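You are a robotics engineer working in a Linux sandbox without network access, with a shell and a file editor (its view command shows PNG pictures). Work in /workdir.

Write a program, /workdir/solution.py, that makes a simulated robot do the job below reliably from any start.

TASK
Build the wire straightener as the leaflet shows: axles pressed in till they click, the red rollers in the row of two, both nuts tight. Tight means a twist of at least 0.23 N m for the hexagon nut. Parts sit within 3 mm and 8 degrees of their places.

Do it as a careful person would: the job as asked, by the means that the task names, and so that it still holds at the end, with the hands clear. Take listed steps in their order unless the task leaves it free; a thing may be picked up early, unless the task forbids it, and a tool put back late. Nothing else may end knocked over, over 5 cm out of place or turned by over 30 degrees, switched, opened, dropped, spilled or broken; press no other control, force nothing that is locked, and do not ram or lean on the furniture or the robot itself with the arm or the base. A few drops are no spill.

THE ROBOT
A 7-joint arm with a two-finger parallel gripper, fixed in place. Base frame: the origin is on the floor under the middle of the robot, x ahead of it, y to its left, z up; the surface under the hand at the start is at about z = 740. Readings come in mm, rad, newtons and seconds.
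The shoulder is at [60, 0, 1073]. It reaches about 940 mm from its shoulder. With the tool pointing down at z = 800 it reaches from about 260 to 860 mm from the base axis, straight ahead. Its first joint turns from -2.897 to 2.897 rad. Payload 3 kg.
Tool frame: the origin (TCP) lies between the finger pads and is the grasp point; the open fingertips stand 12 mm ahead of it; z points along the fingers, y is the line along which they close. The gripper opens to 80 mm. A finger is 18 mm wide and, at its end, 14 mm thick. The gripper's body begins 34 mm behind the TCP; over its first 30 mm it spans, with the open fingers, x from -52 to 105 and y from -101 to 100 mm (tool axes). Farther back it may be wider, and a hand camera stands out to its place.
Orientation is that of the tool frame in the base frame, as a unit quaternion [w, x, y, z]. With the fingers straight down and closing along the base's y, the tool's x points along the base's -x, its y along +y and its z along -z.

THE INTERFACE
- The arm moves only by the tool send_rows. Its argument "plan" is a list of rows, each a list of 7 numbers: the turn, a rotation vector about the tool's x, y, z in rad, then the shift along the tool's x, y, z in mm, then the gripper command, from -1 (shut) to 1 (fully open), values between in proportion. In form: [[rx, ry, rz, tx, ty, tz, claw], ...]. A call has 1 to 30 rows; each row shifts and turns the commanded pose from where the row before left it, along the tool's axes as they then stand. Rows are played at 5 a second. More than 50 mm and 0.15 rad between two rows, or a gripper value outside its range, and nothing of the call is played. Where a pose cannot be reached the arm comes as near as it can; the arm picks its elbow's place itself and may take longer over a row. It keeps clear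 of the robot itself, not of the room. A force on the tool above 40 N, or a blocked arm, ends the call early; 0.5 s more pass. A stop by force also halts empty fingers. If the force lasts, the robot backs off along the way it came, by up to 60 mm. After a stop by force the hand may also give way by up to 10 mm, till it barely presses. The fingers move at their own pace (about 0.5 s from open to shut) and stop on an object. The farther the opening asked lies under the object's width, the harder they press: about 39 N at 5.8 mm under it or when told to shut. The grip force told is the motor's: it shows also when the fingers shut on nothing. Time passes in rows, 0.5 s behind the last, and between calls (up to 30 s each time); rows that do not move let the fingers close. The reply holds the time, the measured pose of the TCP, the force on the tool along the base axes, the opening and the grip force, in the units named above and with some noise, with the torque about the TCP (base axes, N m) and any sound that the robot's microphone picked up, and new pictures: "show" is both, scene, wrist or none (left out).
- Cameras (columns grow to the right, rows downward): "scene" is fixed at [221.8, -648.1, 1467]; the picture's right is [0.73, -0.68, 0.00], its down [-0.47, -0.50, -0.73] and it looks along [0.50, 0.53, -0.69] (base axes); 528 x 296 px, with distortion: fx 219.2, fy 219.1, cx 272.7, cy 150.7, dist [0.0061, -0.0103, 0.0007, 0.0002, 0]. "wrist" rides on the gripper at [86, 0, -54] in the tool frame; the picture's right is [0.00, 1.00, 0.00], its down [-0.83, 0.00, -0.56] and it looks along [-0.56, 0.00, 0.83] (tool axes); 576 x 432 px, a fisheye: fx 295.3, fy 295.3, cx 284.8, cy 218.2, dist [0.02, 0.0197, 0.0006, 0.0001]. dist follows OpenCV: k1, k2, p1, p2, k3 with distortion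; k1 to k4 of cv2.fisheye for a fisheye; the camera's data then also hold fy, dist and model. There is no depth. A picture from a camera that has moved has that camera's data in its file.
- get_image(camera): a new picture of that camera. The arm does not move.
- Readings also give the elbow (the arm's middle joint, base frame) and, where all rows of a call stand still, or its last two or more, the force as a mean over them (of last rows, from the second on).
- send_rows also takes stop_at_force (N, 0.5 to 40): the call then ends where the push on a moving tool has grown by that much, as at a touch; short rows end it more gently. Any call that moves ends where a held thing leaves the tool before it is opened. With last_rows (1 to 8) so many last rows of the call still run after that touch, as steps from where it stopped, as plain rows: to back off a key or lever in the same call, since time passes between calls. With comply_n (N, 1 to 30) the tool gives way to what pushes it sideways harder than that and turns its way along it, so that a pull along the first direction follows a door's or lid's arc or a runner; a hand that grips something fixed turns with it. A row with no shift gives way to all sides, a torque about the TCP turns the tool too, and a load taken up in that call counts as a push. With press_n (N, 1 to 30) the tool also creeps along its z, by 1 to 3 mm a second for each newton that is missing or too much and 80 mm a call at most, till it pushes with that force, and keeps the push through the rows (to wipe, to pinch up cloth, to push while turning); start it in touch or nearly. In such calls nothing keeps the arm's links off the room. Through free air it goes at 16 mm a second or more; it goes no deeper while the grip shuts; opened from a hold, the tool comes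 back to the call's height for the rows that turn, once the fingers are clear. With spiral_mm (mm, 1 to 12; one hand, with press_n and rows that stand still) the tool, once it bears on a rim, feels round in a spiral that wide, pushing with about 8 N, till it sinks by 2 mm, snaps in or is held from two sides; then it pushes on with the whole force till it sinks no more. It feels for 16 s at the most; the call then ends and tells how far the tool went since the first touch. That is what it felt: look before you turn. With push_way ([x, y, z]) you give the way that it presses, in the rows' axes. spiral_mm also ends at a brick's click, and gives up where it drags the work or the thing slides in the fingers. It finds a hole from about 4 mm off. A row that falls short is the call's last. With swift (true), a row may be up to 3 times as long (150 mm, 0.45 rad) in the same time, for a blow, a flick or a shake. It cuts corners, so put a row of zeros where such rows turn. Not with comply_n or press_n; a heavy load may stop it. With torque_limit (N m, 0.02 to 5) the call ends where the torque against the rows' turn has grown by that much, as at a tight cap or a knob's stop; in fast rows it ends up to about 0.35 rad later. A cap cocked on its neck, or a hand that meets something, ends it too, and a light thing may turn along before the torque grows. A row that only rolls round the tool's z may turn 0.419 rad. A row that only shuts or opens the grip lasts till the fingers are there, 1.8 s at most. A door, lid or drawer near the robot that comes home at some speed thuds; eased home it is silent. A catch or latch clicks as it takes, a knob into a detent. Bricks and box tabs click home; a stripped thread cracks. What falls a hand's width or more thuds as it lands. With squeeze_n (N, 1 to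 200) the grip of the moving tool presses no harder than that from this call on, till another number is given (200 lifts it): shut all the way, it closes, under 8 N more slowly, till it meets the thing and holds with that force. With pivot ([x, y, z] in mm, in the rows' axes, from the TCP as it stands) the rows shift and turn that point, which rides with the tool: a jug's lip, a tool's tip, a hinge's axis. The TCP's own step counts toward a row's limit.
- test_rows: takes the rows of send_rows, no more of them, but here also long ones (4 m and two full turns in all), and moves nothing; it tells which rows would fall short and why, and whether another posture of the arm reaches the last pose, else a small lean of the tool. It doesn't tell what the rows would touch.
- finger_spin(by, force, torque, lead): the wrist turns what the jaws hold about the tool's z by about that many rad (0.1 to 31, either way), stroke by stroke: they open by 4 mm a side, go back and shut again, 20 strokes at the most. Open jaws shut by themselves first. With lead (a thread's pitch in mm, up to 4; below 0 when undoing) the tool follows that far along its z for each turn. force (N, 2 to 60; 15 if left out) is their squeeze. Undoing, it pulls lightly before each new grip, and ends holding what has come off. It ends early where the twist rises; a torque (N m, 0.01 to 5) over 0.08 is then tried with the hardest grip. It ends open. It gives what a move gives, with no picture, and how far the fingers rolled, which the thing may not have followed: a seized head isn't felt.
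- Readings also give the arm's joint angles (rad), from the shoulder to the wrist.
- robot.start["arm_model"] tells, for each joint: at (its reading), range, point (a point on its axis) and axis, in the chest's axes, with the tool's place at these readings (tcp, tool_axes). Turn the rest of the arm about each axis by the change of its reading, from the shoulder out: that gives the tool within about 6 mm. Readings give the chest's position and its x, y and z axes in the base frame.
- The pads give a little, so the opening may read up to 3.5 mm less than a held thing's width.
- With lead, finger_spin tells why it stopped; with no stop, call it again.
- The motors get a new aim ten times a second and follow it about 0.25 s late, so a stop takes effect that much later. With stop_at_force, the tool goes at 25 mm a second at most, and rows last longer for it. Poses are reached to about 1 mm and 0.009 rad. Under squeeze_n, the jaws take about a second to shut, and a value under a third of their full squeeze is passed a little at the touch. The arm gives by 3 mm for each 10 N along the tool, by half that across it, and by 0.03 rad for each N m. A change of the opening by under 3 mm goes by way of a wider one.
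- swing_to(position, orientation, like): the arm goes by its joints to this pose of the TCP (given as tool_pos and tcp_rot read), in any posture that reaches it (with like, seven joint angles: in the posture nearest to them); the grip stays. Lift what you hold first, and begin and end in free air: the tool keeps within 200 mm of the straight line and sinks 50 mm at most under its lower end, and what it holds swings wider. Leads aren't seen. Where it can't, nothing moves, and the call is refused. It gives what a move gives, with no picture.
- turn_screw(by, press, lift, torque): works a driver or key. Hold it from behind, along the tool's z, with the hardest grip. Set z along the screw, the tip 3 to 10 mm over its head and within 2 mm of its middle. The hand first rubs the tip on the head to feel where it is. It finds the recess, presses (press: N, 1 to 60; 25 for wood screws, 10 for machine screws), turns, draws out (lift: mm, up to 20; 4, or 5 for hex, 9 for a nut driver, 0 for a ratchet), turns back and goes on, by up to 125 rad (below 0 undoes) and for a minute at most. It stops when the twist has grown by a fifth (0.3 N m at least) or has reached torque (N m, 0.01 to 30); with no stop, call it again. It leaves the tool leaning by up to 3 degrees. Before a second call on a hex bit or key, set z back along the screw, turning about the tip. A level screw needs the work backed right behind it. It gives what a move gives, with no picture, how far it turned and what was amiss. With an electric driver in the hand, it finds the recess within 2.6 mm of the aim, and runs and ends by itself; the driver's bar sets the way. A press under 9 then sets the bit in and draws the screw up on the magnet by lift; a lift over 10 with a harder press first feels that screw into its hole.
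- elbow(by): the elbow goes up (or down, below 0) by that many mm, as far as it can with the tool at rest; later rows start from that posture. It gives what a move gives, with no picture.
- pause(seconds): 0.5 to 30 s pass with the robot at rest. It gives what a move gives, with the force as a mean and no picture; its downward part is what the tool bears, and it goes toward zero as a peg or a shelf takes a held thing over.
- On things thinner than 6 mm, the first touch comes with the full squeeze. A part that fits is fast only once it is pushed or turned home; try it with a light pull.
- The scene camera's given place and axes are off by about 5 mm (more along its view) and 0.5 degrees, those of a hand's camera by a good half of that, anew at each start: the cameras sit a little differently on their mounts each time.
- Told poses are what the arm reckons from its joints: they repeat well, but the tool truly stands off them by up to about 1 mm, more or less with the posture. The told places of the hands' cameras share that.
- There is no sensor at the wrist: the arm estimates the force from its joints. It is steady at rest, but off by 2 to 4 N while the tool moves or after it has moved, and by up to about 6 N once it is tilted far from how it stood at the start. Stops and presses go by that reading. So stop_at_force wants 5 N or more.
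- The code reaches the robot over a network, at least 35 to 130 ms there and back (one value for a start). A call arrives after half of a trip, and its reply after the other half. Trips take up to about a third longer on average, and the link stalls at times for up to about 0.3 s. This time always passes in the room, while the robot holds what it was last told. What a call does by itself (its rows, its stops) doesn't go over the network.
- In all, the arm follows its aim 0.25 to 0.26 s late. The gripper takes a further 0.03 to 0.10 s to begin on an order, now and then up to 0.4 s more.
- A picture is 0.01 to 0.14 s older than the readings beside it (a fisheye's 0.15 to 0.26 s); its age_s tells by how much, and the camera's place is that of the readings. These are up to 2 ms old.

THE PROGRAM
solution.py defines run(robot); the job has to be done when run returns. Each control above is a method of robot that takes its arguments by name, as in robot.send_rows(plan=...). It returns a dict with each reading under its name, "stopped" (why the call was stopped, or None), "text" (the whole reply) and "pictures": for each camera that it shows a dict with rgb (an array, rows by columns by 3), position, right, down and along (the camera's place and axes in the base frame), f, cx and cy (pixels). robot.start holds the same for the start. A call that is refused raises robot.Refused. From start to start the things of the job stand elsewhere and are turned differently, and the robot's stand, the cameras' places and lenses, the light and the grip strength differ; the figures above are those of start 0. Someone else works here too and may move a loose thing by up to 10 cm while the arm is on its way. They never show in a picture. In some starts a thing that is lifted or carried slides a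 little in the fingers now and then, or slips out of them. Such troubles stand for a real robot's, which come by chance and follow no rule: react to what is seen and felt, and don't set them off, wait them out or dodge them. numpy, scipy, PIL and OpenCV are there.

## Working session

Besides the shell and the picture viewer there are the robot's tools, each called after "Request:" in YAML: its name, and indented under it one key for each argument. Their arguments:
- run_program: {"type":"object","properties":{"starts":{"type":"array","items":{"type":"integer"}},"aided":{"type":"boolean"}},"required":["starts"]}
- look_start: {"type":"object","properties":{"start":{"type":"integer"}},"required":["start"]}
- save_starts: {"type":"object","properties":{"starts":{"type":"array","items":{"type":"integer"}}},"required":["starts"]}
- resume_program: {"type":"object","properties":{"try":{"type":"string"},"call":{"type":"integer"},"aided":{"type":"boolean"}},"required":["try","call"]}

Start 0 reads:
time_s: 0.0
tool_pos: [388.5, 274.2, 1072.9]
tcp_rot: [0.0, 0.0, 1.0, 0.0]
wrist_force: [0.0, 0.0, 0.0]
moment: [0.0, 0.0, 0.0]
opening: 80.0
finger_force: 0.2
joint angles: [0.679, -0.363, 0.016, 2.449, 0.007, 1.054, 0.689]
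elbow: [32.0, -21.0, 1398.0]
chest position: [-0.0, -0.1, 1073.1]
chest axes: [[1.0, 0.0004, 0.0], [-0.0004, 1.0, 0.0], [0.0, 0.0, 1.0]]
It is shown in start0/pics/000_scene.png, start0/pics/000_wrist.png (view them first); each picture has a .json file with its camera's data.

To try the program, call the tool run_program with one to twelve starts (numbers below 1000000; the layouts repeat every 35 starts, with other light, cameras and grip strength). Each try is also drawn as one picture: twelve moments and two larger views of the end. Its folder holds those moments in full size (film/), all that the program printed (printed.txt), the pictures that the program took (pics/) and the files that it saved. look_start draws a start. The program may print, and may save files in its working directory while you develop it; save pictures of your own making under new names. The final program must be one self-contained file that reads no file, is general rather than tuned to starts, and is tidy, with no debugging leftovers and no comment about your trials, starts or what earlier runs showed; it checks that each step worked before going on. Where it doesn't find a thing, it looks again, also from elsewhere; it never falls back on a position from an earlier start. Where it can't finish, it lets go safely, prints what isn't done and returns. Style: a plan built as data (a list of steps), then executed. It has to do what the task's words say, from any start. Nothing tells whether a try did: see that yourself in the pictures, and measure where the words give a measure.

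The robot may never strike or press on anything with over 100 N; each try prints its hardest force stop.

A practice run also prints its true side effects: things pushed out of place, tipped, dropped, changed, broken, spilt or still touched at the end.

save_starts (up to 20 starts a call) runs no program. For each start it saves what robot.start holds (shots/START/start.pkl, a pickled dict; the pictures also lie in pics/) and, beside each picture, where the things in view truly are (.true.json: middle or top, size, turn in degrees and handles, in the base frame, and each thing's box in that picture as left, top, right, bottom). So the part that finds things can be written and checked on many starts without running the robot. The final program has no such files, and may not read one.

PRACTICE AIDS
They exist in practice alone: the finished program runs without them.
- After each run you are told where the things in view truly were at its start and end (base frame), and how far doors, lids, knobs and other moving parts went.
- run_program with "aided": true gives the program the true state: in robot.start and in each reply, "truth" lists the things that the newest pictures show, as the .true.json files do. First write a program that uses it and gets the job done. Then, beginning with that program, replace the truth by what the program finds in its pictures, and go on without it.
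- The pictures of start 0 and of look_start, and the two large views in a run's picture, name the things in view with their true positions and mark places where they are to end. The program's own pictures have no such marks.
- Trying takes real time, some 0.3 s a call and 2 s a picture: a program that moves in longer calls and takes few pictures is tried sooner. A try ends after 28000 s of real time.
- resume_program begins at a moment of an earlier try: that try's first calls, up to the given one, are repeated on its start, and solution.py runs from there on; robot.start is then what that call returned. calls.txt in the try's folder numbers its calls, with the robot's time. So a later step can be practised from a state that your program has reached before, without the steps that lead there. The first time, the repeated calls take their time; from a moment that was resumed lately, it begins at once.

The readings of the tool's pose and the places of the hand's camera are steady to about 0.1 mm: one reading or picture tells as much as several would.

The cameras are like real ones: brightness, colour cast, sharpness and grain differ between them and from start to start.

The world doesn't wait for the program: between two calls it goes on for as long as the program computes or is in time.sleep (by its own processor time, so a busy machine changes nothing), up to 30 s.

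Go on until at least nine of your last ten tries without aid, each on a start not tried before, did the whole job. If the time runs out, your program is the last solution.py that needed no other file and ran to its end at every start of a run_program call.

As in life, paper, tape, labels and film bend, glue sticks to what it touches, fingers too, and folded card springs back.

```bash
cd /workdir; ls -laR . | head -50; cat start0/pics/*.json; nproc; free -g; python3 -c "import cv2, scipy, numpy; print(cv2.__version__, scipy.__version__, numpy.__version__)"
```

```text
.:
total 16
drwxr-xr-x  4 agent agent 4096 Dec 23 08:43 .
drwxr-xr-x 22 root  root  4096 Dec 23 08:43 ..
drwxr-xr-x  2 agent agent 4096 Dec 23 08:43 pics
drwxr-xr-x  3 agent agent 4096 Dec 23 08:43 start0

./pics:
total 8
drwxr-xr-x 2 agent agent 4096 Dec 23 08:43 .
drwxr-xr-x 4 agent agent 4096 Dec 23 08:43 ..

./start0:
total 12
drwxr-xr-x 3 agent agent 4096 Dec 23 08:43 .
drwxr-xr-x 4 agent agent 4096 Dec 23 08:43 ..
drwxr-xr-x 2 agent agent 4096 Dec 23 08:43 pics

./start0/pics:
total 632
drwxr-xr-x 2 agent agent   4096 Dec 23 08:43 .
drwxr-xr-x 3 agent agent   4096 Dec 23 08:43 ..
-rw-r--r-- 1 agent agent    273 Jan  1  1970 000_scene.json
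-rw-r--r-- 1 agent agent 280329 Jan  1  1970 000_scene.png
-rw-r--r-- 1 agent agent    265 Jan  1  1970 000_wrist.json
-rw-r--r-- 1 agent agent 347893 Jan  1  1970 000_wrist.png
{"position": [221.8, -648.1, 1467.0], "right": [0.7323, -0.681, 0.0], "down": [-0.4672, -0.5024, -0.7276], "along": [0.4955, 0.5328, -0.686], "f": 219.2, "cx": 272.7, "cy": 150.7, "fy": 219.1, "dist": [0.0061, -0.0103, 0.0007, 0.0002, 0], "model": "radial", "age_s": 0.089}{"position": [302.8, 273.7, 1127.2], "right": [-0.0017, 1.0, -0.0005], "down": [0.8278, 0.0016, 0.5611], "along": [0.5611, 0.0005, -0.8278], "f": 295.3, "cx": 284.8, "cy": 218.2, "fy": 295.3, "dist": [0.02, 0.0197, 0.0006, 0.0001], "model": "fisheye", "age_s": 0.2}2
               total        used        free      shared  buff/cache   available
Mem:               3           0           3           0           0           3
Swap:              0           0           0
4.12.0 1.16.1 2.3.5
```

View /workdir/start0/pics/000_scene.png

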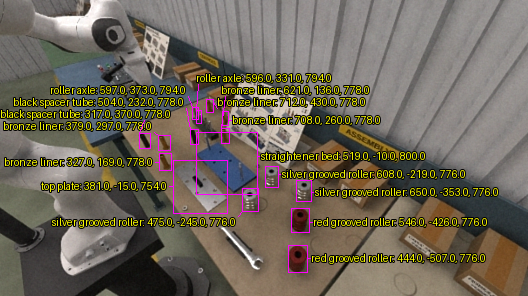

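View /workdir/start0/pics/000_wrist.png

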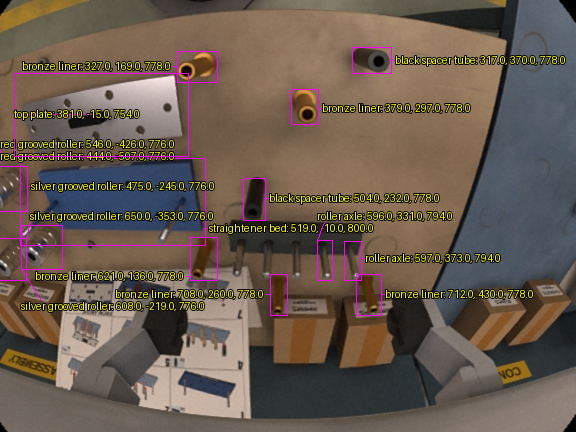

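Request:
save_starts:
  starts: [0,1,2,3,4,5,6,7,8,9,10,11,12,13,14,15,16,17,18,19]

```text
shots/0: start.pkl, pics/000_scene.true.json, pics/000_wrist.true.json
shots/1: start.pkl, pics/000_scene.true.json, pics/000_wrist.true.json
shots/2: start.pkl, pics/000_scene.true.json, pics/000_wrist.true.json
shots/3: start.pkl, pics/000_scene.true.json, pics/000_wrist.true.json
shots/4: start.pkl, pics/000_scene.true.json, pics/000_wrist.true.json
shots/5: start.pkl, pics/000_scene.true.json, pics/000_wrist.true.json
shots/6: start.pkl, pics/000_scene.true.json, pics/000_wrist.true.json
shots/7: start.pkl, pics/000_scene.true.json, pics/000_wrist.true.json
shots/8: start.pkl, pics/000_scene.true.json, pics/000_wrist.true.json
shots/9: start.pkl, pics/000_scene.true.json, pics/000_wrist.true.json
shots/10: start.pkl, pics/000_scene.true.json, pics/000_wrist.true.json
shots/11: start.pkl, pics/000_scene.true.json, pics/000_wrist.true.json
shots/12: start.pkl, pics/000_scene.true.json, pics/000_wrist.true.json
shots/13: start.pkl, pics/000_scene.true.json, pics/000_wrist.true.json
shots/14: start.pkl, pics/000_scene.true.json, pics/000_wrist.true.json
shots/15: start.pkl, pics/000_scene.true.json, pics/000_wrist.true.json
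shots/16: start.pkl, pics/000_scene.true.json, pics/000_wrist.true.json
shots/17: start.pkl, pics/000_scene.true.json, pics/000_wrist.true.json
shots/18: start.pkl, pics/000_scene.true.json, pics/000_wrist.true.json
shots/19: start.pkl, pics/000_scene.true.json, pics/000_wrist.true.json
```

Request:
look_start:
  start: 1

```text
time_s: 0.0
tool_pos: [356.0, 329.7, 1123.7]
tcp_rot: [0.0, 0.0, 1.0, 0.0]
wrist_force: [0.0, 0.0, 0.0]
moment: [0.0, 0.0, 0.0]
opening: 80.0
finger_force: 0.0
joint angles: [0.827, -0.354, 0.01, 2.307, 0.003, 1.187, 0.836]
elbow: [38.0, -23.1, 1397.8]
chest position: [-0.2, 0.0, 1073.0]
chest axes: [[1.0, 0.0, 0.0], [0.0, 1.0, 0.0], [0.0, 0.0, 1.0]]
pictures: runs/002_start1/pics/000_scene.png, runs/002_start1/pics/000_wrist.png
```

```bash
cd /workdir; ls shots/0 shots/0/pics; cat shots/0/pics/000_scene.true.json; echo; cat shots/0/pics/000_wrist.true.json; python3 -c "
import pickle
d=pickle.load(open('shots/0/start.pkl','rb'))
for k,v in d.items():
    if k=='pictures':
        for c,p in v.items(): print(c,{kk:(vv if kk!='rgb' else vv.shape) for kk,vv in p.items()})
    else: print(k,repr(v))
"
```

```text
shots/0:
pics
start.pkl

shots/0/pics:
000_scene.json
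000_scene.png
000_scene.true.json
000_wrist.json
000_wrist.png
000_wrist.true.json
{"time_s": 0.0, "things": [{"name": "straightener bed", "centre": [519.0, -10.0, 800.0], "size": [296.0, 120.0, 120.0], "yaw": -90.0, "tilt": 0, "foot_top_z": [740.0, 860.0], "box": [196, 132, 257, 194]}, {"name": "bronze liner", "centre": [708.0, 260.0, 778.0], "size": [32.0, 32.0, 76.0], "yaw": -117.0, "tilt": 0, "foot_top_z": [740.0, 816.0], "box": [222, 111, 228, 125]}, {"name": "silver grooved roller", "centre": [608.0, -219.0, 776.0], "size": [52.0, 51.0, 72.0], "yaw": 15.0, "tilt": 0, "foot_top_z": [740.0, 812.0], "box": [265, 166, 278, 187]}, {"name": "bronze liner", "centre": [712.0, 430.0, 778.0], "size": [32.0, 32.0, 76.0], "yaw": -47.0, "tilt": 0, "foot_top_z": [740.0, 816.0], "box": [206, 99, 213, 112]}, {"name": "silver grooved roller", "centre": [475.0, -245.0, 776.0], "size": [52.0, 51.0, 72.0], "yaw": 80.0, "tilt": 0, "foot_top_z": [740.0, 812.0], "box": [242, 188, 258, 211]}, {"name": "bronze liner", "centre": [327.0, 169.0, 778.0], "size": [32.0, 32.0, 76.0], "yaw": -40.0, "tilt": 0, "foot_top_z": [740.0, 816.0], "box": [159, 153, 171, 170]}, {"name": "silver grooved roller", "centre": [650.0, -353.0, 776.0], "size": [52.0, 51.0, 72.0], "yaw": 28.0, "tilt": 0, "foot_top_z": [740.0, 812.0], "box": [296, 180, 311, 201]}, {"name": "bronze liner", "centre": [379.0, 297.0, 778.0], "size": [32.0, 32.0, 76.0], "yaw": 179.0, "tilt": 0, "foot_top_z": [740.0, 816.0], "box": [158, 135, 170, 150]}, {"name": "red grooved roller", "centre": [444.0, -507.0, 776.0], "size": [52.0, 51.0, 72.0], "yaw": 56.0, "tilt": 0, "foot_top_z": [740.0, 812.0], "box": [288, 245, 307, 272]}, {"name": "bronze liner", "centre": [621.0, 136.0, 778.0], "size": [32.0, 32.0, 76.0], "yaw": 179.0, "tilt": 0, "foot_top_z":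 [740.0, 816.0], "box": [221, 128, 229, 143]}, {"name": "red grooved roller", "centre": [546.0, -426.0, 776.0], "size": [52.0, 51.0, 72.0], "yaw": 113.0, "tilt": 0, "foot_top_z": [740.0, 812.0], "box": [291, 208, 309, 232]}, {"name": "black spacer tube", "centre": [317.0, 370.0, 778.0], "size": [24.0, 24.0, 77.0], "yaw": 111.0, "tilt": 0, "foot_top_z": [740.0, 817.0], "box": [139, 133, 150, 148]}, {"name": "black spacer tube", "centre": [504.0, 232.0, 778.0], "size": [24.0, 24.0, 77.0], "yaw": -83.0, "tilt": 0, "foot_top_z": [740.0, 817.0], "box": [190, 129, 198, 144]}, {"name": "top plate", "centre": [381.0, -15.0, 754.0], "size": [288.0, 86.0, 28.0], "yaw": -90.0, "tilt": 0, "foot_top_z": [740.0, 768.0], "box": [173, 160, 227, 213]}, {"name": "roller axle", "centre": [597.0, 373.0, 794.0], "size": [12.0, 12.0, 100.0], "yaw": -92.0, "tilt": 0, "foot_top_z": [744.0, 844.0], "box": [192, 107, 198, 119]}, {"name": "roller axle", "centre": [596.0, 331.0, 794.0], "size": [12.0, 12.0, 100.0], "yaw": -92.0, "tilt": 0, "foot_top_z": [744.0, 844.0], "box": [196, 110, 201, 123]}]}
{"time_s": 0.0, "things": [{"name": "straightener bed", "centre": [519.0, -10.0, 800.0], "size": [296.0, 120.0, 120.0], "yaw": -90.0, "tilt": 0, "foot_top_z": [740.0, 860.0], "box": [20, 158, 205, 245]}, {"name": "bronze liner", "centre": [708.0, 260.0, 778.0], "size": [32.0, 32.0, 76.0], "yaw": -117.0, "tilt": 0, "foot_top_z": [740.0, 816.0], "box": [270, 274, 287, 315]}, {"name": "silver grooved roller", "centre": [608.0, -219.0, 776.0], "size": [52.0, 51.0, 72.0], "yaw": 15.0, "tilt": 0, "foot_top_z": [740.0, 812.0], "box": [21, 225, 62, 269]}, {"name": "bronze liner", "centre": [712.0, 430.0, 778.0], "size": [32.0, 32.0, 76.0], "yaw": -47.0, "tilt": 0, "foot_top_z": [740.0, 816.0], "box": [356, 274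, 381, 315]}, {"name": "silver grooved roller", "centre": [475.0, -245.0, 776.0], "size": [52.0, 51.0, 72.0], "yaw": 80.0, "tilt": 0, "foot_top_z": [740.0, 812.0], "box": [-18, 166, 27, 211]}, {"name": "bronze liner", "centre": [327.0, 169.0, 778.0], "size": [32.0, 32.0, 76.0], "yaw": -40.0, "tilt": 0, "foot_top_z": [740.0, 816.0], "box": [177, 51, 217, 82]}, {"name": "silver grooved roller", "centre": [650.0, -353.0, 776.0], "size": [52.0, 51.0, 72.0], "yaw": 28.0, "tilt": 0, "foot_top_z": [740.0, 812.0], "box": [-8, 238, 26, 280]}, {"name": "bronze liner", "centre": [379.0, 297.0, 778.0], "size": [32.0, 32.0, 76.0], "yaw": 179.0, "tilt": 0, "foot_top_z": [740.0, 816.0], "box": [291, 89, 318, 124]}, {"name": "red grooved roller", "centre": [444.0, -507.0, 776.0], "size": [52.0, 51.0, 72.0], "yaw": 56.0, "tilt": 0, "foot_top_z": [740.0, 812.0], "box": [-70, 163, -45, 200]}, {"name": "bronze liner", "centre": [621.0, 136.0, 778.0], "size": [32.0, 32.0, 76.0], "yaw": 179.0, "tilt": 0, "foot_top_z": [740.0, 816.0], "box": [190, 237, 217, 280]}, {"name": "red grooved roller", "centre": [546.0, -426.0, 776.0], "size": [52.0, 51.0, 72.0], "yaw": 113.0, "tilt": 0, "foot_top_z": [740.0, 812.0], "box": [-46, 202, -10, 240]}, {"name": "black spacer tube", "centre": [317.0, 370.0, 778.0], "size": [24.0, 24.0, 77.0], "yaw": 111.0, "tilt": 0, "foot_top_z": [740.0, 817.0], "box": [352, 47, 391, 73]}, {"name": "black spacer tube", "centre": [504.0, 232.0, 778.0], "size": [24.0, 24.0, 77.0], "yaw": -83.0, "tilt": 0, "foot_top_z": [740.0, 817.0], "box": [243, 178, 265, 220]}, {"name": "top plate", "centre": [381.0, -15.0, 754.0], "size": [288.0, 86.0, 28.0], "yaw": -90.0, "tilt": 0, "foot_top_z": [740.0, 768.0], "box": [14, 73, 188, 156]}, {"name": "roller axle", "centre": [597.0, 373.0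, 794.0], "size": [12.0, 12.0, 100.0], "yaw": -92.0, "tilt": 0, "foot_top_z": [744.0, 844.0], "box": [344, 241, 361, 280]}, {"name": "roller axle", "centre": [596.0, 331.0, 794.0], "size": [12.0, 12.0, 100.0], "yaw": -92.0, "tilt": 0, "foot_top_z": [744.0, 844.0], "box": [317, 240, 332, 280]}]}stopped None
text 'time_s: 0.0\ntool_pos: [388.5, 274.2, 1072.9]\ntcp_rot: [0.0, 0.0, 1.0, 0.0]\nwrist_force: [0.0, 0.0, 0.0]\nmoment: [0.0, 0.0, 0.0]\nopening: 80.0\nfinger_force: 0.2\njoint angles: [0.679, -0.363, 0.016, 2.449, 0.007, 1.054, 0.689]\nelbow: [32.0, -21.0, 1398.0]\nchest position: [-0.0, -0.1, 1073.1]\nchest axes: [[1.0, 0.0004, 0.0], [-0.0004, 1.0, 0.0], [0.0, 0.0, 1.0]]'
time_s 0.0
tool_pos [388.5, 274.2, 1072.9]
tcp_rot [0.0, 0.0, 1.0, 0.0]
wrist_force [0.0, 0.0, 0.0]
moment [0.0, 0.0, 0.0]
opening 80.0
finger_force 0.2
joint angles [0.679, -0.363, 0.016, 2.449, 0.007, 1.054, 0.689]
elbow [32.0, -21.0, 1398.0]
chest position [-0.0, -0.1, 1073.1]
chest axes [[1.0, 0.0004, 0.0], [-0.0004, 1.0, 0.0], [0.0, 0.0, 1.0]]
scene {'position': array([ 221.8, -648.1, 1467. ]), 'right': array([ 0.7323, -0.681 ,  0.    ]), 'down': array([-0.4672, -0.5024, -0.7276]), 'along': array([ 0.4955,  0.5328, -0.686 ]), 'f': 219.2, 'cx': 272.7, 'cy': 150.7, 'fy': 219.1, 'dist': array([ 0.0061, -0.0103,  0.0007,  0.0002,  0.    ]), 'model': 'radial', 'age_s': 0.089, 'rgb': (296, 528, 3)}
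wrist {'position': array([ 302.8,  273.7, 1127.2]), 'right': array([-1.7e-03,  1.0e+00, -5.0e-04]), 'down': array([0.8278, 0.0016, 0.5611]), 'along': array([ 5.611e-01,  5.000e-04, -8.278e-01]), 'f': 295.3, 'cx': 284.8, 'cy': 218.2, 'fy': 295.3, 'dist': array([0.02  , 0.0197, 0.0006, 0.0001]), 'model': 'fisheye', 'age_s': 0.2, 'rgb': (432, 576, 3)}
arm_model {'at': [0.67893, -0.36233, 0.01484, 2.44905, 0.00628, 1.05505, 0.68941], 'range': [[-2.86234, 2.86234], [-1.72788, 1.72788], [-2.86234, 2.86234], [0.10472, 3.03687], [-2.86234, 2.86234], [-0.57596, 3.12414], [-3.64774, 2.07694]], 'point': [[60.0, 0.0, 0.0], [60.0, 0.0, 0.0], [-27.2, -70.3, 295.5], [32.1, -20.9, 324.7], [320.8, 217.9, 207.0], [320.8, 217.9, 207.0], [388.7, 273.9, 100.0]], 'axis': [[0.0, 0.0, 1.0], [-0.6279, 0.7783, 0.0], [-0.2758, -0.2225, 0.9351], [-0.6387, 0.7695, -0.0053], [0.671, 0.5535, -0.4934], [-0.6363, 0.7715, 0.0002], [-0.0003, 0.0, -1.0]], 'slides': [False, False, False, False, False, False, False], 'tcp': [388.7, 273.9, 0.0], 'tool_axes': [[-1.0, -0.0003, 0.0003], [-0.0003, 1.0, 0.0], [-0.0003, 0.0, -1.0]]}
```

View /workdir/runs/002_start1/pics/000_wrist.png

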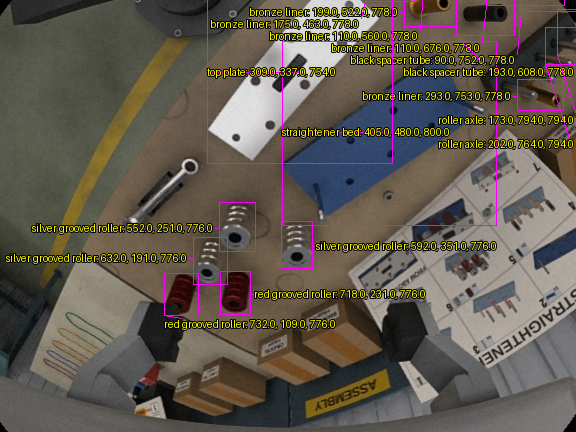

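```bash
cd /workdir; mkdir -p tmp; cat > tmp/mont.py <<'E'
import pickle,sys,cv2,numpy as np
def load(s): return pickle.load(open(f'shots/{s}/start.pkl','rb'))
ims=[load(s)['pictures']['wrist']['rgb'] for s in range(0,9)]
m=np.vstack([np.hstack(ims[i*3:i*3+3]) for i in range(3)])
cv2.imwrite('tmp/m1.png',m[:,:,::-1])
ims=[load(s)['pictures']['scene']['rgb'] for s in range(0,12)]
print([i.shape for i in ims])
m=np.vstack([np.hstack(ims[i*3:i*3+3]) for i in range(4)])
cv2.imwrite('tmp/m2.png',m[:,:,::-1])
im=load(0)['pictures']['wrist']['rgb']
cv2.imwrite('tmp/w0.png',cv2.resize(im,None,fx=3,fy=3,interpolation=cv2.INTER_CUBIC)[:,:,::-1])
E
python3 tmp/mont.py
```

```text
[(296, 528, 3), (296, 528, 3), (296, 528, 3), (296, 528, 3), (296, 528, 3), (296, 528, 3), (296, 528, 3), (296, 528, 3), (296, 528, 3), (296, 528, 3), (296, 528, 3), (296, 528, 3)]
```

View /workdir/tmp/m1.png

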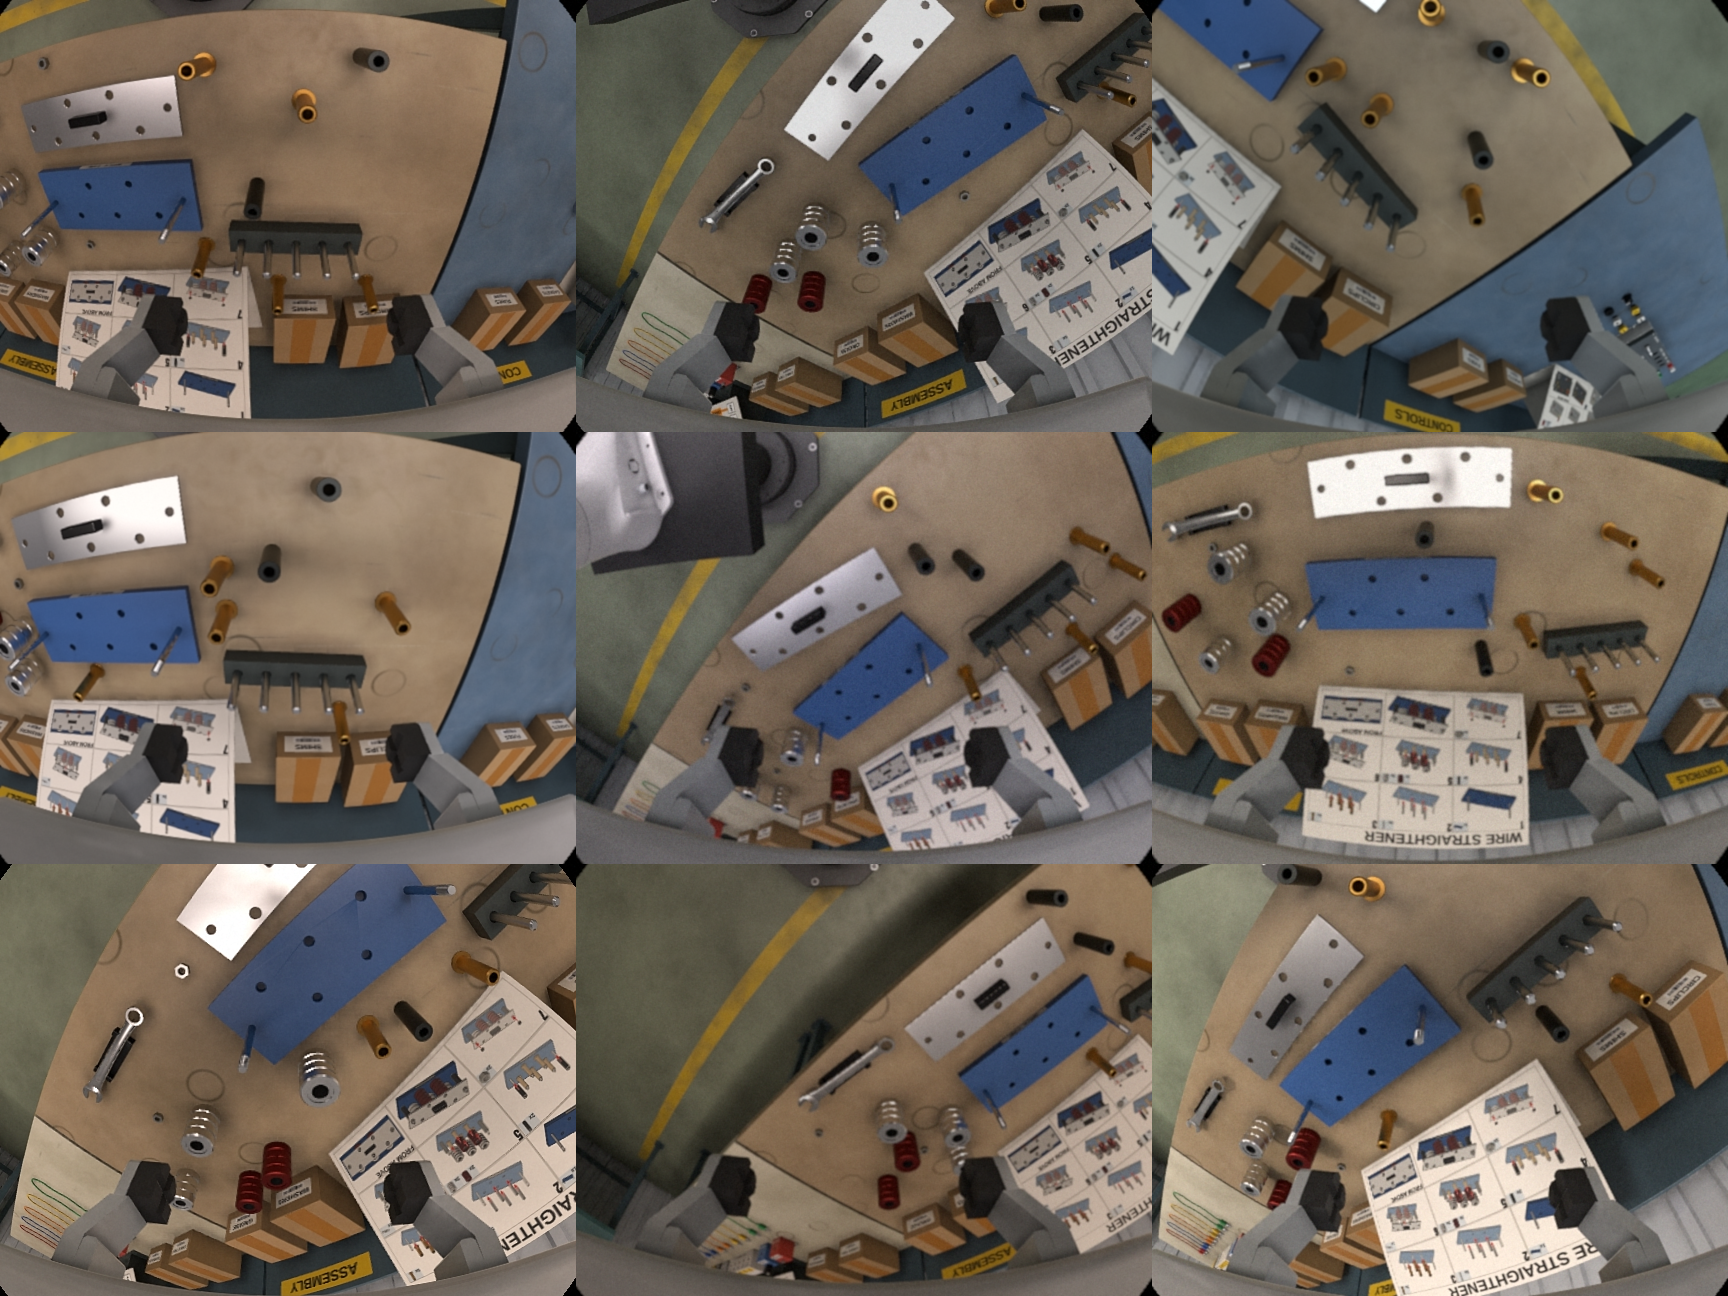

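View /workdir/tmp/w0.png

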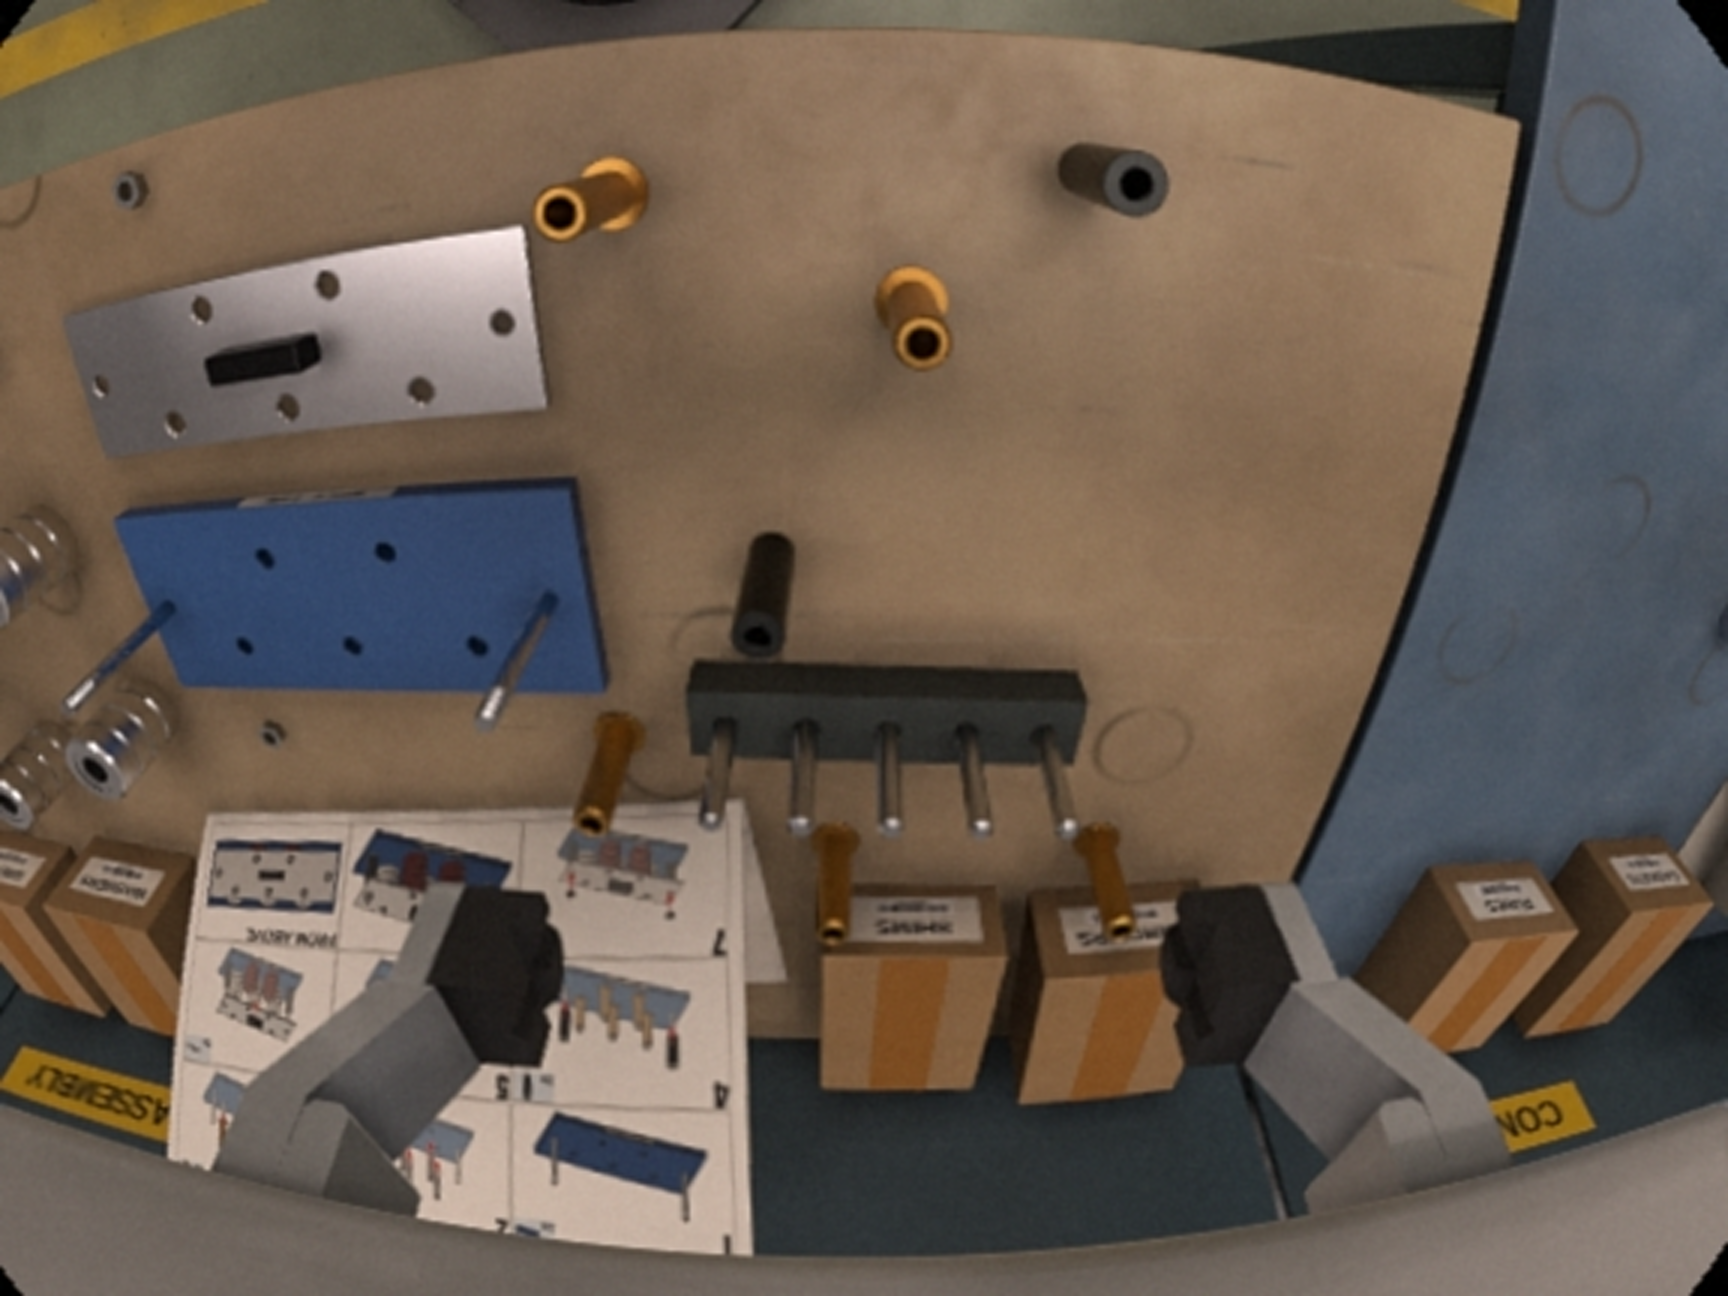

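Request:
save_starts:
  starts: [20,21,22,23,24,25,26,27,28,29,30,31,32,33,34]

```text
shots/20: start.pkl, pics/000_scene.true.json, pics/000_wrist.true.json
shots/21: start.pkl, pics/000_scene.true.json, pics/000_wrist.true.json
shots/22: start.pkl, pics/000_scene.true.json, pics/000_wrist.true.json
shots/23: start.pkl, pics/000_scene.true.json, pics/000_wrist.true.json
shots/24: start.pkl, pics/000_scene.true.json, pics/000_wrist.true.json
shots/25: start.pkl, pics/000_scene.true.json, pics/000_wrist.true.json
shots/26: start.pkl, pics/000_scene.true.json, pics/000_wrist.true.json
shots/27: start.pkl, pics/000_scene.true.json, pics/000_wrist.true.json
shots/28: start.pkl, pics/000_scene.true.json, pics/000_wrist.true.json
shots/29: start.pkl, pics/000_scene.true.json, pics/000_wrist.true.json
shots/30: start.pkl, pics/000_scene.true.json, pics/000_wrist.true.json
shots/31: start.pkl, pics/000_scene.true.json, pics/000_wrist.true.json
shots/32: start.pkl, pics/000_scene.true.json, pics/000_wrist.true.json
shots/33: start.pkl, pics/000_scene.true.json, pics/000_wrist.true.json
shots/34: start.pkl, pics/000_scene.true.json, pics/000_wrist.true.json
```

```bash
cd /workdir; cat > tmp/tab.py <<'E'
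import json,pickle,numpy as np,collections
names=collections.Counter()
for s in range(35):
    T={}
    for c in('scene','wrist'):
        for t in json.load(open(f'shots/{s}/pics/000_{c}.true.json'))['things']:
            T[(t['name'],tuple(t['centre']))]=t
    d=pickle.load(open(f'shots/{s}/start.pkl','rb'))
    cnt=collections.Counter(k[0] for k in T)
    for k,t in T.items(): names[(k[0],tuple(t['size']))]+=1
    bed=[t for t in T.values() if 'bed' in t['name']]
    pl=[t for t in T.values() if 'plate' in t['name']]
    print(s,d['tool_pos'],[(b['centre'],b['yaw']) for b in bed+pl],d['pictures']['scene']['position'],len(T))
for k,v in sorted(names.items()):print(k,v)
E
python3 tmp/tab.py
```

```text
0 [388.5, 274.2, 1072.9] [([519.0, -10.0, 800.0], -90.0), ([381.0, -15.0, 754.0], -90.0)] [ 221.8 -648.1 1467. ] 16
1 [356.0, 329.7, 1123.7] [([405.0, 480.0, 800.0], -51.0), ([309.0, 337.0, 754.0], -39.0)] [  52.   650.1 1466.5] 16
2 [490.7, -120.2, 1074.1] [([322.0, -407.0, 800.0], -135.0), ([243.0, -272.0, 754.0], -131.0)] [ 398.7 -649.5 1306.3] 16
3 [403.6, 269.0, 1047.1] [([515.0, -10.0, 800.0], -90.0), ([357.0, -1.0, 754.0], -88.0)] [ 222.  -498.3 1307.1] 16
4 [140.0, 377.8, 1102.4] [([406.0, 386.0, 800.0], -43.0), ([268.0, 295.0, 754.0], -58.0)] [  50.6  648.8 1466.3] 16
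5 [501.3, -13.4, 1127.6] [([602.0, -71.0, 800.0], -90.0), ([426.0, -52.0, 754.0], 92.0)] [ 400.7 -647.8 1466.9] 16
6 [509.5, 217.9, 1054.7] [([489.0, 269.0, 800.0], 135.0), ([356.0, 218.0, 754.0], -41.0)] [ 221.9  500.  1306.5] 16
7 [384.6, 106.6, 1124.7] [([513.0, 428.0, 800.0], -45.0), ([419.0, 309.0, 754.0], -46.0)] [  51.6  648.4 1466.8] 16
8 [371.3, 418.7, 1083.2] [([499.0, 296.0, 800.0], -51.0), ([413.0, 185.0, 754.0], -47.0)] [ 219.6 -646.9 1467.8] 16
9 [458.3, 274.7, 1069.9] [([522.0, 328.0, 800.0], -44.0), ([384.0, 256.0, 754.0], 145.0)] [ 220.9 -497.9 1466.8] 16
10 [37.4, 516.1, 1042.3] [([385.0, 450.0, 800.0], 135.0), ([304.0, 361.0, 754.0], -45.0)] [ 400.9 -497.4 1467.3] 16
11 [402.4, 385.9, 1094.1] [([485.0, 303.0, 800.0], -46.0), ([376.0, 212.0, 754.0], -44.0)] [ 399.4  648.7 1306.3] 16
12 [314.1, -244.8, 1091.3] [([513.0, -53.0, 800.0], -115.0), ([322.0, -7.0, 754.0], 90.0)] [ 401.8  496.9 1465.5] 16
13 [304.2, 470.1, 1084.3] [([442.0, 357.0, 800.0], -45.0), ([319.0, 249.0, 754.0], -55.0)] [ 402.8 -497.1 1466.1] 16
14 [398.8, 25.4, 1121.6] [([438.0, 381.0, 800.0], -43.0), ([350.0, 266.0, 754.0], -48.0)] [  50.6  648.  1466.5] 16
15 [126.7, 439.4, 1051.1] [([359.0, 390.0, 800.0], -46.0), ([295.0, 256.0, 754.0], -52.0)] [ 399.4  649.  1306.2] 16
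16 [359.9, 325.4, 1067.2] [([403.0, 465.0, 800.0], -42.0), ([282.0, 331.0, 754.0], -32.0)] [ 399.3  648.8 1466.3] 16
17 [331.4, 212.2, 1135.8] [([459.0, 313.0, 800.0], -45.0), ([375.0, 219.0, 754.0], -45.0)] [ 399.4 -497.5 1467.1] 16
18 [305.4, -363.1, 1046.8] [([559.0, -81.0, 800.0], -93.0), ([430.0, -114.0, 754.0], -90.0)] [ 399.5  497.5 1307.1] 16
19 [399.3, 95.1, 1121.6] [([546.0, -1.0, 800.0], -89.0), ([408.0, 42.0, 754.0], -89.0)] [ 222.7 -499.2 1467.3] 16
20 [303.4, 378.8, 1117.0] [([373.0, 395.0, 800.0], -46.0), ([304.0, 290.0, 754.0], -45.0)] [  51.7  501.  1306.5] 16
21 [534.0, 70.6, 1097.1] [([407.0, 463.0, 800.0], -45.0), ([312.0, 371.0, 754.0], -42.0)] [  52.3  650.7 1467. ] 16
22 [518.5, -101.6, 1088.8] [([539.0, -177.0, 800.0], 90.0), ([400.0, -182.0, 754.0], -82.0)] [ 223.  -648.6 1465.2] 16
23 [352.0, 140.2, 1104.2] [([482.0, 396.0, 800.0], -42.0), ([375.0, 290.0, 754.0], -45.0)] [ 220.1  499.1 1466.1] 16
24 [474.4, 101.8, 1050.4] [([543.0, 361.0, 800.0], 146.0), ([392.0, 282.0, 754.0], -45.0)] [  50.7  647.8 1306.8] 16
25 [280.3, 418.6, 1145.4] [([402.0, 413.0, 800.0], -39.0), ([299.0, 286.0, 754.0], -44.0)] [ 400.   648.8 1466.2] 16
26 [284.9, 482.1, 1111.8] [([447.0, 328.0, 800.0], -41.0), ([339.0, 255.0, 754.0], -45.0)] [ 398.7 -497.6 1467.2] 16
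27 [491.5, -177.5, 1048.2] [([514.0, -146.0, 800.0], -87.0), ([346.0, -186.0, 754.0], -107.0)] [  52.2 -498.1 1307.4] 16
28 [281.0, 484.0, 1117.7] [([348.0, 466.0, 800.0], -50.0), ([219.0, 343.0, 754.0], -41.0)] [ 401.3 -496.9 1467.1] 16
29 [400.6, 274.0, 1055.5] [([407.0, 392.0, 800.0], -45.0), ([278.0, 321.0, 754.0], -39.0)] [ 220.5  648.6 1466.2] 16
30 [477.5, 86.1, 1059.1] [([513.0, 357.0, 800.0], -45.0), ([414.0, 253.0, 754.0], -38.0)] [  52.2  500.2 1466.7] 16
31 [357.0, 201.9, 1115.5] [([432.0, 423.0, 800.0], -47.0), ([347.0, 321.0, 754.0], -47.0)] [  50.3  499.4 1466. ] 16
32 [191.1, 497.8, 1131.5] [([352.0, 456.0, 800.0], -43.0), ([249.0, 358.0, 754.0], -50.0)] [ 399.7  648.3 1466.4] 16
33 [398.7, 251.2, 1036.1] [([469.0, 316.0, 800.0], -40.0), ([126.0, 425.0, 754.0], -52.0)] [ 398.7 -647.9 1467. ] 16
34 [379.0, 412.0, 1061.1] [([409.0, 399.0, 800.0], -48.0), ([288.0, 284.0, 754.0], 143.0)] [  52.   649.5 1306.6] 16
('black spacer tube', (24.0, 24.0, 77.0)) 70
('bronze liner', (32.0, 32.0, 76.0)) 175
('red grooved roller', (52.0, 51.0, 72.0)) 70
('roller axle', (12.0, 12.0, 100.0)) 70
('silver grooved roller', (52.0, 51.0, 72.0)) 105
('straightener bed', (296.0, 120.0, 120.0)) 35
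('top plate', (288.0, 86.0, 28.0)) 35
```

```bash
cd /workdir; mkdir -p dev; cat > dev/base.py <<'E'
import numpy as np, cv2, pickle
from scipy.spatial.transform import Rotation as Rot

def quat_R(q): return Rot.from_quat([q[1],q[2],q[3],q[0]]).as_matrix()
def R_quat(R):
    q=Rot.from_matrix(R).as_quat(); return [float(q[3]),float(q[0]),float(q[1]),float(q[2])]
def down(yaw, pitch=0.0, roll=0.0):
    return Rot.from_euler('z',yaw).as_matrix()@np.diag([-1.,1.,-1.])@Rot.from_euler('y',pitch).as_matrix()@Rot.from_euler('x',roll).as_matrix()
class Arm:
    def __init__(s,robot):
        s.r=robot; s.last=robot.start; s.claw=1.0; s.shots=[]
        s.p=np.array(s.last['tool_pos'],float); s.R=quat_R(s.last['tcp_rot'])
    def take(s,rep):
        s.last=rep
        for k,v in (rep.get('pictures') or {}).items():
            s.shots.append(dict(v,cam=k,tool_pos=rep['tool_pos'],tcp_rot=rep['tcp_rot'],opening=rep['opening'],truth=rep.get('truth')))
        return rep
    def sync(s):
        s.p=np.array(s.last['tool_pos'],float); s.R=quat_R(s.last['tcp_rot'])
    def rows(s,p,R,step=45,turn=0.14,claw=None):
        if claw is not None: s.claw=claw
        p=np.array(p,float); rv=Rot.from_matrix(s.R.T@R).as_rotvec()
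        n=max(1,int(np.ceil(max(np.linalg.norm(p-s.p)/step,np.linalg.norm(rv)/turn))))
        out=[];d=(p-s.p)/n;Rc=s.R.copy()
        for i in range(n):
            out.append([*map(float,rv/n),*map(float,Rc.T@d),float(s.claw)])
            Rc=Rc@Rot.from_rotvec(rv/n).as_matrix()
        s.p=p;s.R=R
        return out
    def go(s,p,R=None,step=45,claw=None,sync=True,**kw):
        if sync: s.sync()
        rows=s.rows(p,s.R if R is None else R,step,claw=claw)
        while len(rows)>30:
            s.take(s.r.send_rows(plan=rows[:30]));rows=rows[30:]
        rep=s.take(s.r.send_rows(plan=rows,**kw))
        return rep
    def send(s,rows,**kw):
        return s.take(s.r.send_rows(plan=rows,**kw))
    def pic(s,cam='wrist'):
        return s.take(s.r.get_image(camera=cam))
    def save(s): pickle.dump(s.shots,open('shots.pkl','wb'))
E
cat > dev/e1.py <<'E'
def run(robot):
    a=Arm(robot)
    print(robot.start.keys())
    print(robot.start.get('truth'))
    def v(p,R):
        r=a.go(p,R); print(p, r['text']); a.pic()
    v([500,0,1100],down(0))
    v([560,0,1080],down(0,-0.3))
    v([600,0,1050],down(0,-0.3))
    v([640,-80,1000],down(0,-0.2))
    v([640,80,1000],down(0,-0.2))
    v([660,0,960],down(0,0))
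    v([450,0,1050],down(0,0.4))
    v([400,-250,1000],down(0,0.4))
    v([350,-250,900],down(0,0.2))
    v([500,-300,1000],down(0,0.4))
    a.pic('scene')
    print(a.last.keys())
    a.save()
E
cat dev/base.py dev/e1.py > solution.py
```

```text
(no output)
```

Request:
run_program:
  starts: [0]
  aided: true

```text
start 0: the program crashed; ended at 3 s after 2 calls; force stops 0; side effects: none; picture: runs/004_start0/film.png
truly, at the start (base frame, mm): straightener bed middle [519.0, -10.0, 800.0], turned -90.0 degrees; bronze liner middle [708.0, 260.0, 778.0], turned -117.0 degrees; silver grooved roller middle [608.0, -219.0, 776.0], turned 15.0 degrees; bronze liner middle [712.0, 430.0, 778.0], turned -47.0 degrees; silver grooved roller middle [475.0, -245.0, 776.0], turned 80.0 degrees; bronze liner middle [327.0, 169.0, 778.0], turned -40.0 degrees; silver grooved roller middle [650.0, -353.0, 776.0], turned 28.0 degrees; bronze liner middle [379.0, 297.0, 778.0], turned 179.0 degrees; red grooved roller middle [444.0, -507.0, 776.0], turned 56.0 degrees; bronze liner middle [621.0, 136.0, 778.0], turned 179.0 degrees; red grooved roller middle [546.0, -426.0, 776.0], turned 113.0 degrees; black spacer tube middle [317.0, 370.0, 778.0], turned 111.0 degrees; black spacer tube middle [504.0, 232.0, 778.0], turned -83.0 degrees; top plate middle [381.0, -15.0, 754.0], turned -90.0 degrees; roller axle middle [597.0, 373.0, 794.0], turned -92.0 degrees; roller axle middle [596.0, 331.0, 794.0], turned -92.0 degrees
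truly, at the end (base frame, mm): straightener bed middle [519.0, -10.0, 800.0], turned -90.0 degrees; bronze liner middle [708.0, 260.0, 778.0], turned -117.0 degrees; silver grooved roller middle [608.0, -219.0, 776.0], turned 15.0 degrees; bronze liner middle [712.0, 430.0, 778.0], turned -47.0 degrees; silver grooved roller middle [475.0, -245.0, 776.0], turned 80.0 degrees; bronze liner middle [327.0, 169.0, 778.0], turned -40.0 degrees; silver grooved roller middle [650.0, -353.0, 776.0], turned 28.0 degrees; bronze liner middle [379.0, 297.0, 778.0], turned 179.0 degrees; red grooved roller middle [444.0, -507.0, 776.0], turned 56.0 degrees; bronze liner middle [621.0, 136.0, 778.0], turned 179.0 degrees; red grooved roller middle [546.0, -426.0, 776.0], turned 113.0 degrees; black spacer tube middle [317.0, 370.0, 778.0], turned 111.0 degrees; black spacer tube middle [504.0, 232.0, 778.0], turned -83.0 degrees; top plate middle [381.0, -15.0, 754.0], turned -90.0 degrees; roller axle middle [597.0, 373.0, 794.0], turned -92.0 degrees; roller axle middle [596.0, 331.0, 794.0], turned -92.0 degrees
 76.0], 'yaw': 179.0, 'tilt': 0, 'foot_top_z': [740.0, 816.0]}, {'name': 'red grooved roller', 'centre': [444.0, -507.0, 776.0], 'size': [52.0, 51.0, 72.0], 'yaw': 56.0, 'tilt': 0, 'foot_top_z': [740.0, 812.0]}, {'name': 'bronze liner', 'centre': [621.0, 136.0, 778.0], 'size': [32.0, 32.0, 76.0], 'yaw': 179.0, 'tilt': 0, 'foot_top_z': [740.0, 816.0]}, {'name': 'red grooved roller', 'centre': [546.0, -426.0, 776.0], 'size': [52.0, 51.0, 72.0], 'yaw': 113.0, 'tilt': 0, 'foot_top_z': [740.0, 812.0]}, {'name': 'black spacer tube', 'centre': [317.0, 370.0, 778.0], 'size': [24.0, 24.0, 77.0], 'yaw': 111.0, 'tilt': 0, 'foot_top_z': [740.0, 817.0]}, {'name': 'black spacer tube',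 'centre': [504.0, 232.0, 778.0], 'size': [24.0, 24.0, 77.0], 'yaw': -83.0, 'tilt': 0, 'foot_top_z': [740.0, 817.0]}, {'name': 'top plate', 'centre': [381.0, -15.0, 754.0], 'size': [288.0, 86.0, 28.0], 'yaw': -90.0, 'tilt': 0, 'foot_top_z': [740.0, 768.0]}, {'name': 'roller axle', 'centre': [597.0, 373.0, 794.0], 'size': [12.0, 12.0, 100.0], 'yaw': -92.0, 'tilt': 0, 'foot_top_z': [744.0, 844.0]}, {'name': 'roller axle', 'centre': [596.0, 331.0, 794.0], 'size': [12.0, 12.0, 100.0], 'yaw': -92.0, 'tilt': 0, 'foot_top_z': [744.0, 844.0]}]
[500, 0, 1100] time_s: 2.7
tool_pos: [500.3, 0.7, 1100.2]
tcp_rot: [0.0, 0.0, 1.0, 0.0]
wrist_force: [1.5, -0.4, 0.3]
moment: [0.0, 0.26, -0.1]
opening: 80.0
finger_force: 0.1
joint angles: [0.431, -0.377, -0.391, 2.361, -0.155, 1.136, 0.129]
elbow: [32.2, -47.9, 1395.0]
joints allow a turn about the tool's z of: [2.094, -4.538]
chest position: [-0.0, -0.1, 1073.1]
chest axes: [[1.0, 0.0, 0.0], [0.0, 1.0, 0.0], [0.0, 0.0, 1.0]]
Traceback (most recent call last):
  File "solution.py", line 48, in run
    v([500,0,1100],down(0))
    ~^^^^^^^^^^^^^^^^^^^^^^
  File "solution.py", line 47, in v
    r=a.go(p,R); print(p, r['text']); a.pic()
                                      ~~~~~^^
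  File "solution.py", line 40, in pic
    return s.take(s.r.get_image(camera=cam))
           ~~~~~~^^^^^^^^^^^^^^^^^^^^^^^^^^^
  File "solution.py", line 16, in take
    s.shots.append(dict(v,cam=k,tool_pos=rep['tool_pos'],tcp_rot=rep['tcp_rot'],opening=rep['opening'],truth=rep.get('truth')))
                                         ~~~^^^^^^^^^^^^
KeyError: 'tool_pos'
```

```bash
cd /workdir; python3 - <<'E'
s=open('dev/base.py').read()
s=s.replace("""        s.last=rep
        for k""","""        if 'tool_pos' in rep: s.last=rep
        for k""").replace("tool_pos=rep['tool_pos'],tcp_rot=rep['tcp_rot'],opening=rep['opening']","tool_pos=s.last['tool_pos'],tcp_rot=s.last['tcp_rot'],opening=s.last['opening']")
open('dev/base.py','w').write(s)
E
sed -i "s/print(robot.start.get('truth'))//; s/r=a.go(p,R); print(p, r\['text'\]); a.pic()/r=a.go(p,R); print(p, r['tool_pos'],r['stopped']); print(a.pic()['text'])/" dev/e1.py
cat dev/base.py dev/e1.py > solution.py
```

```text
(no output)
```

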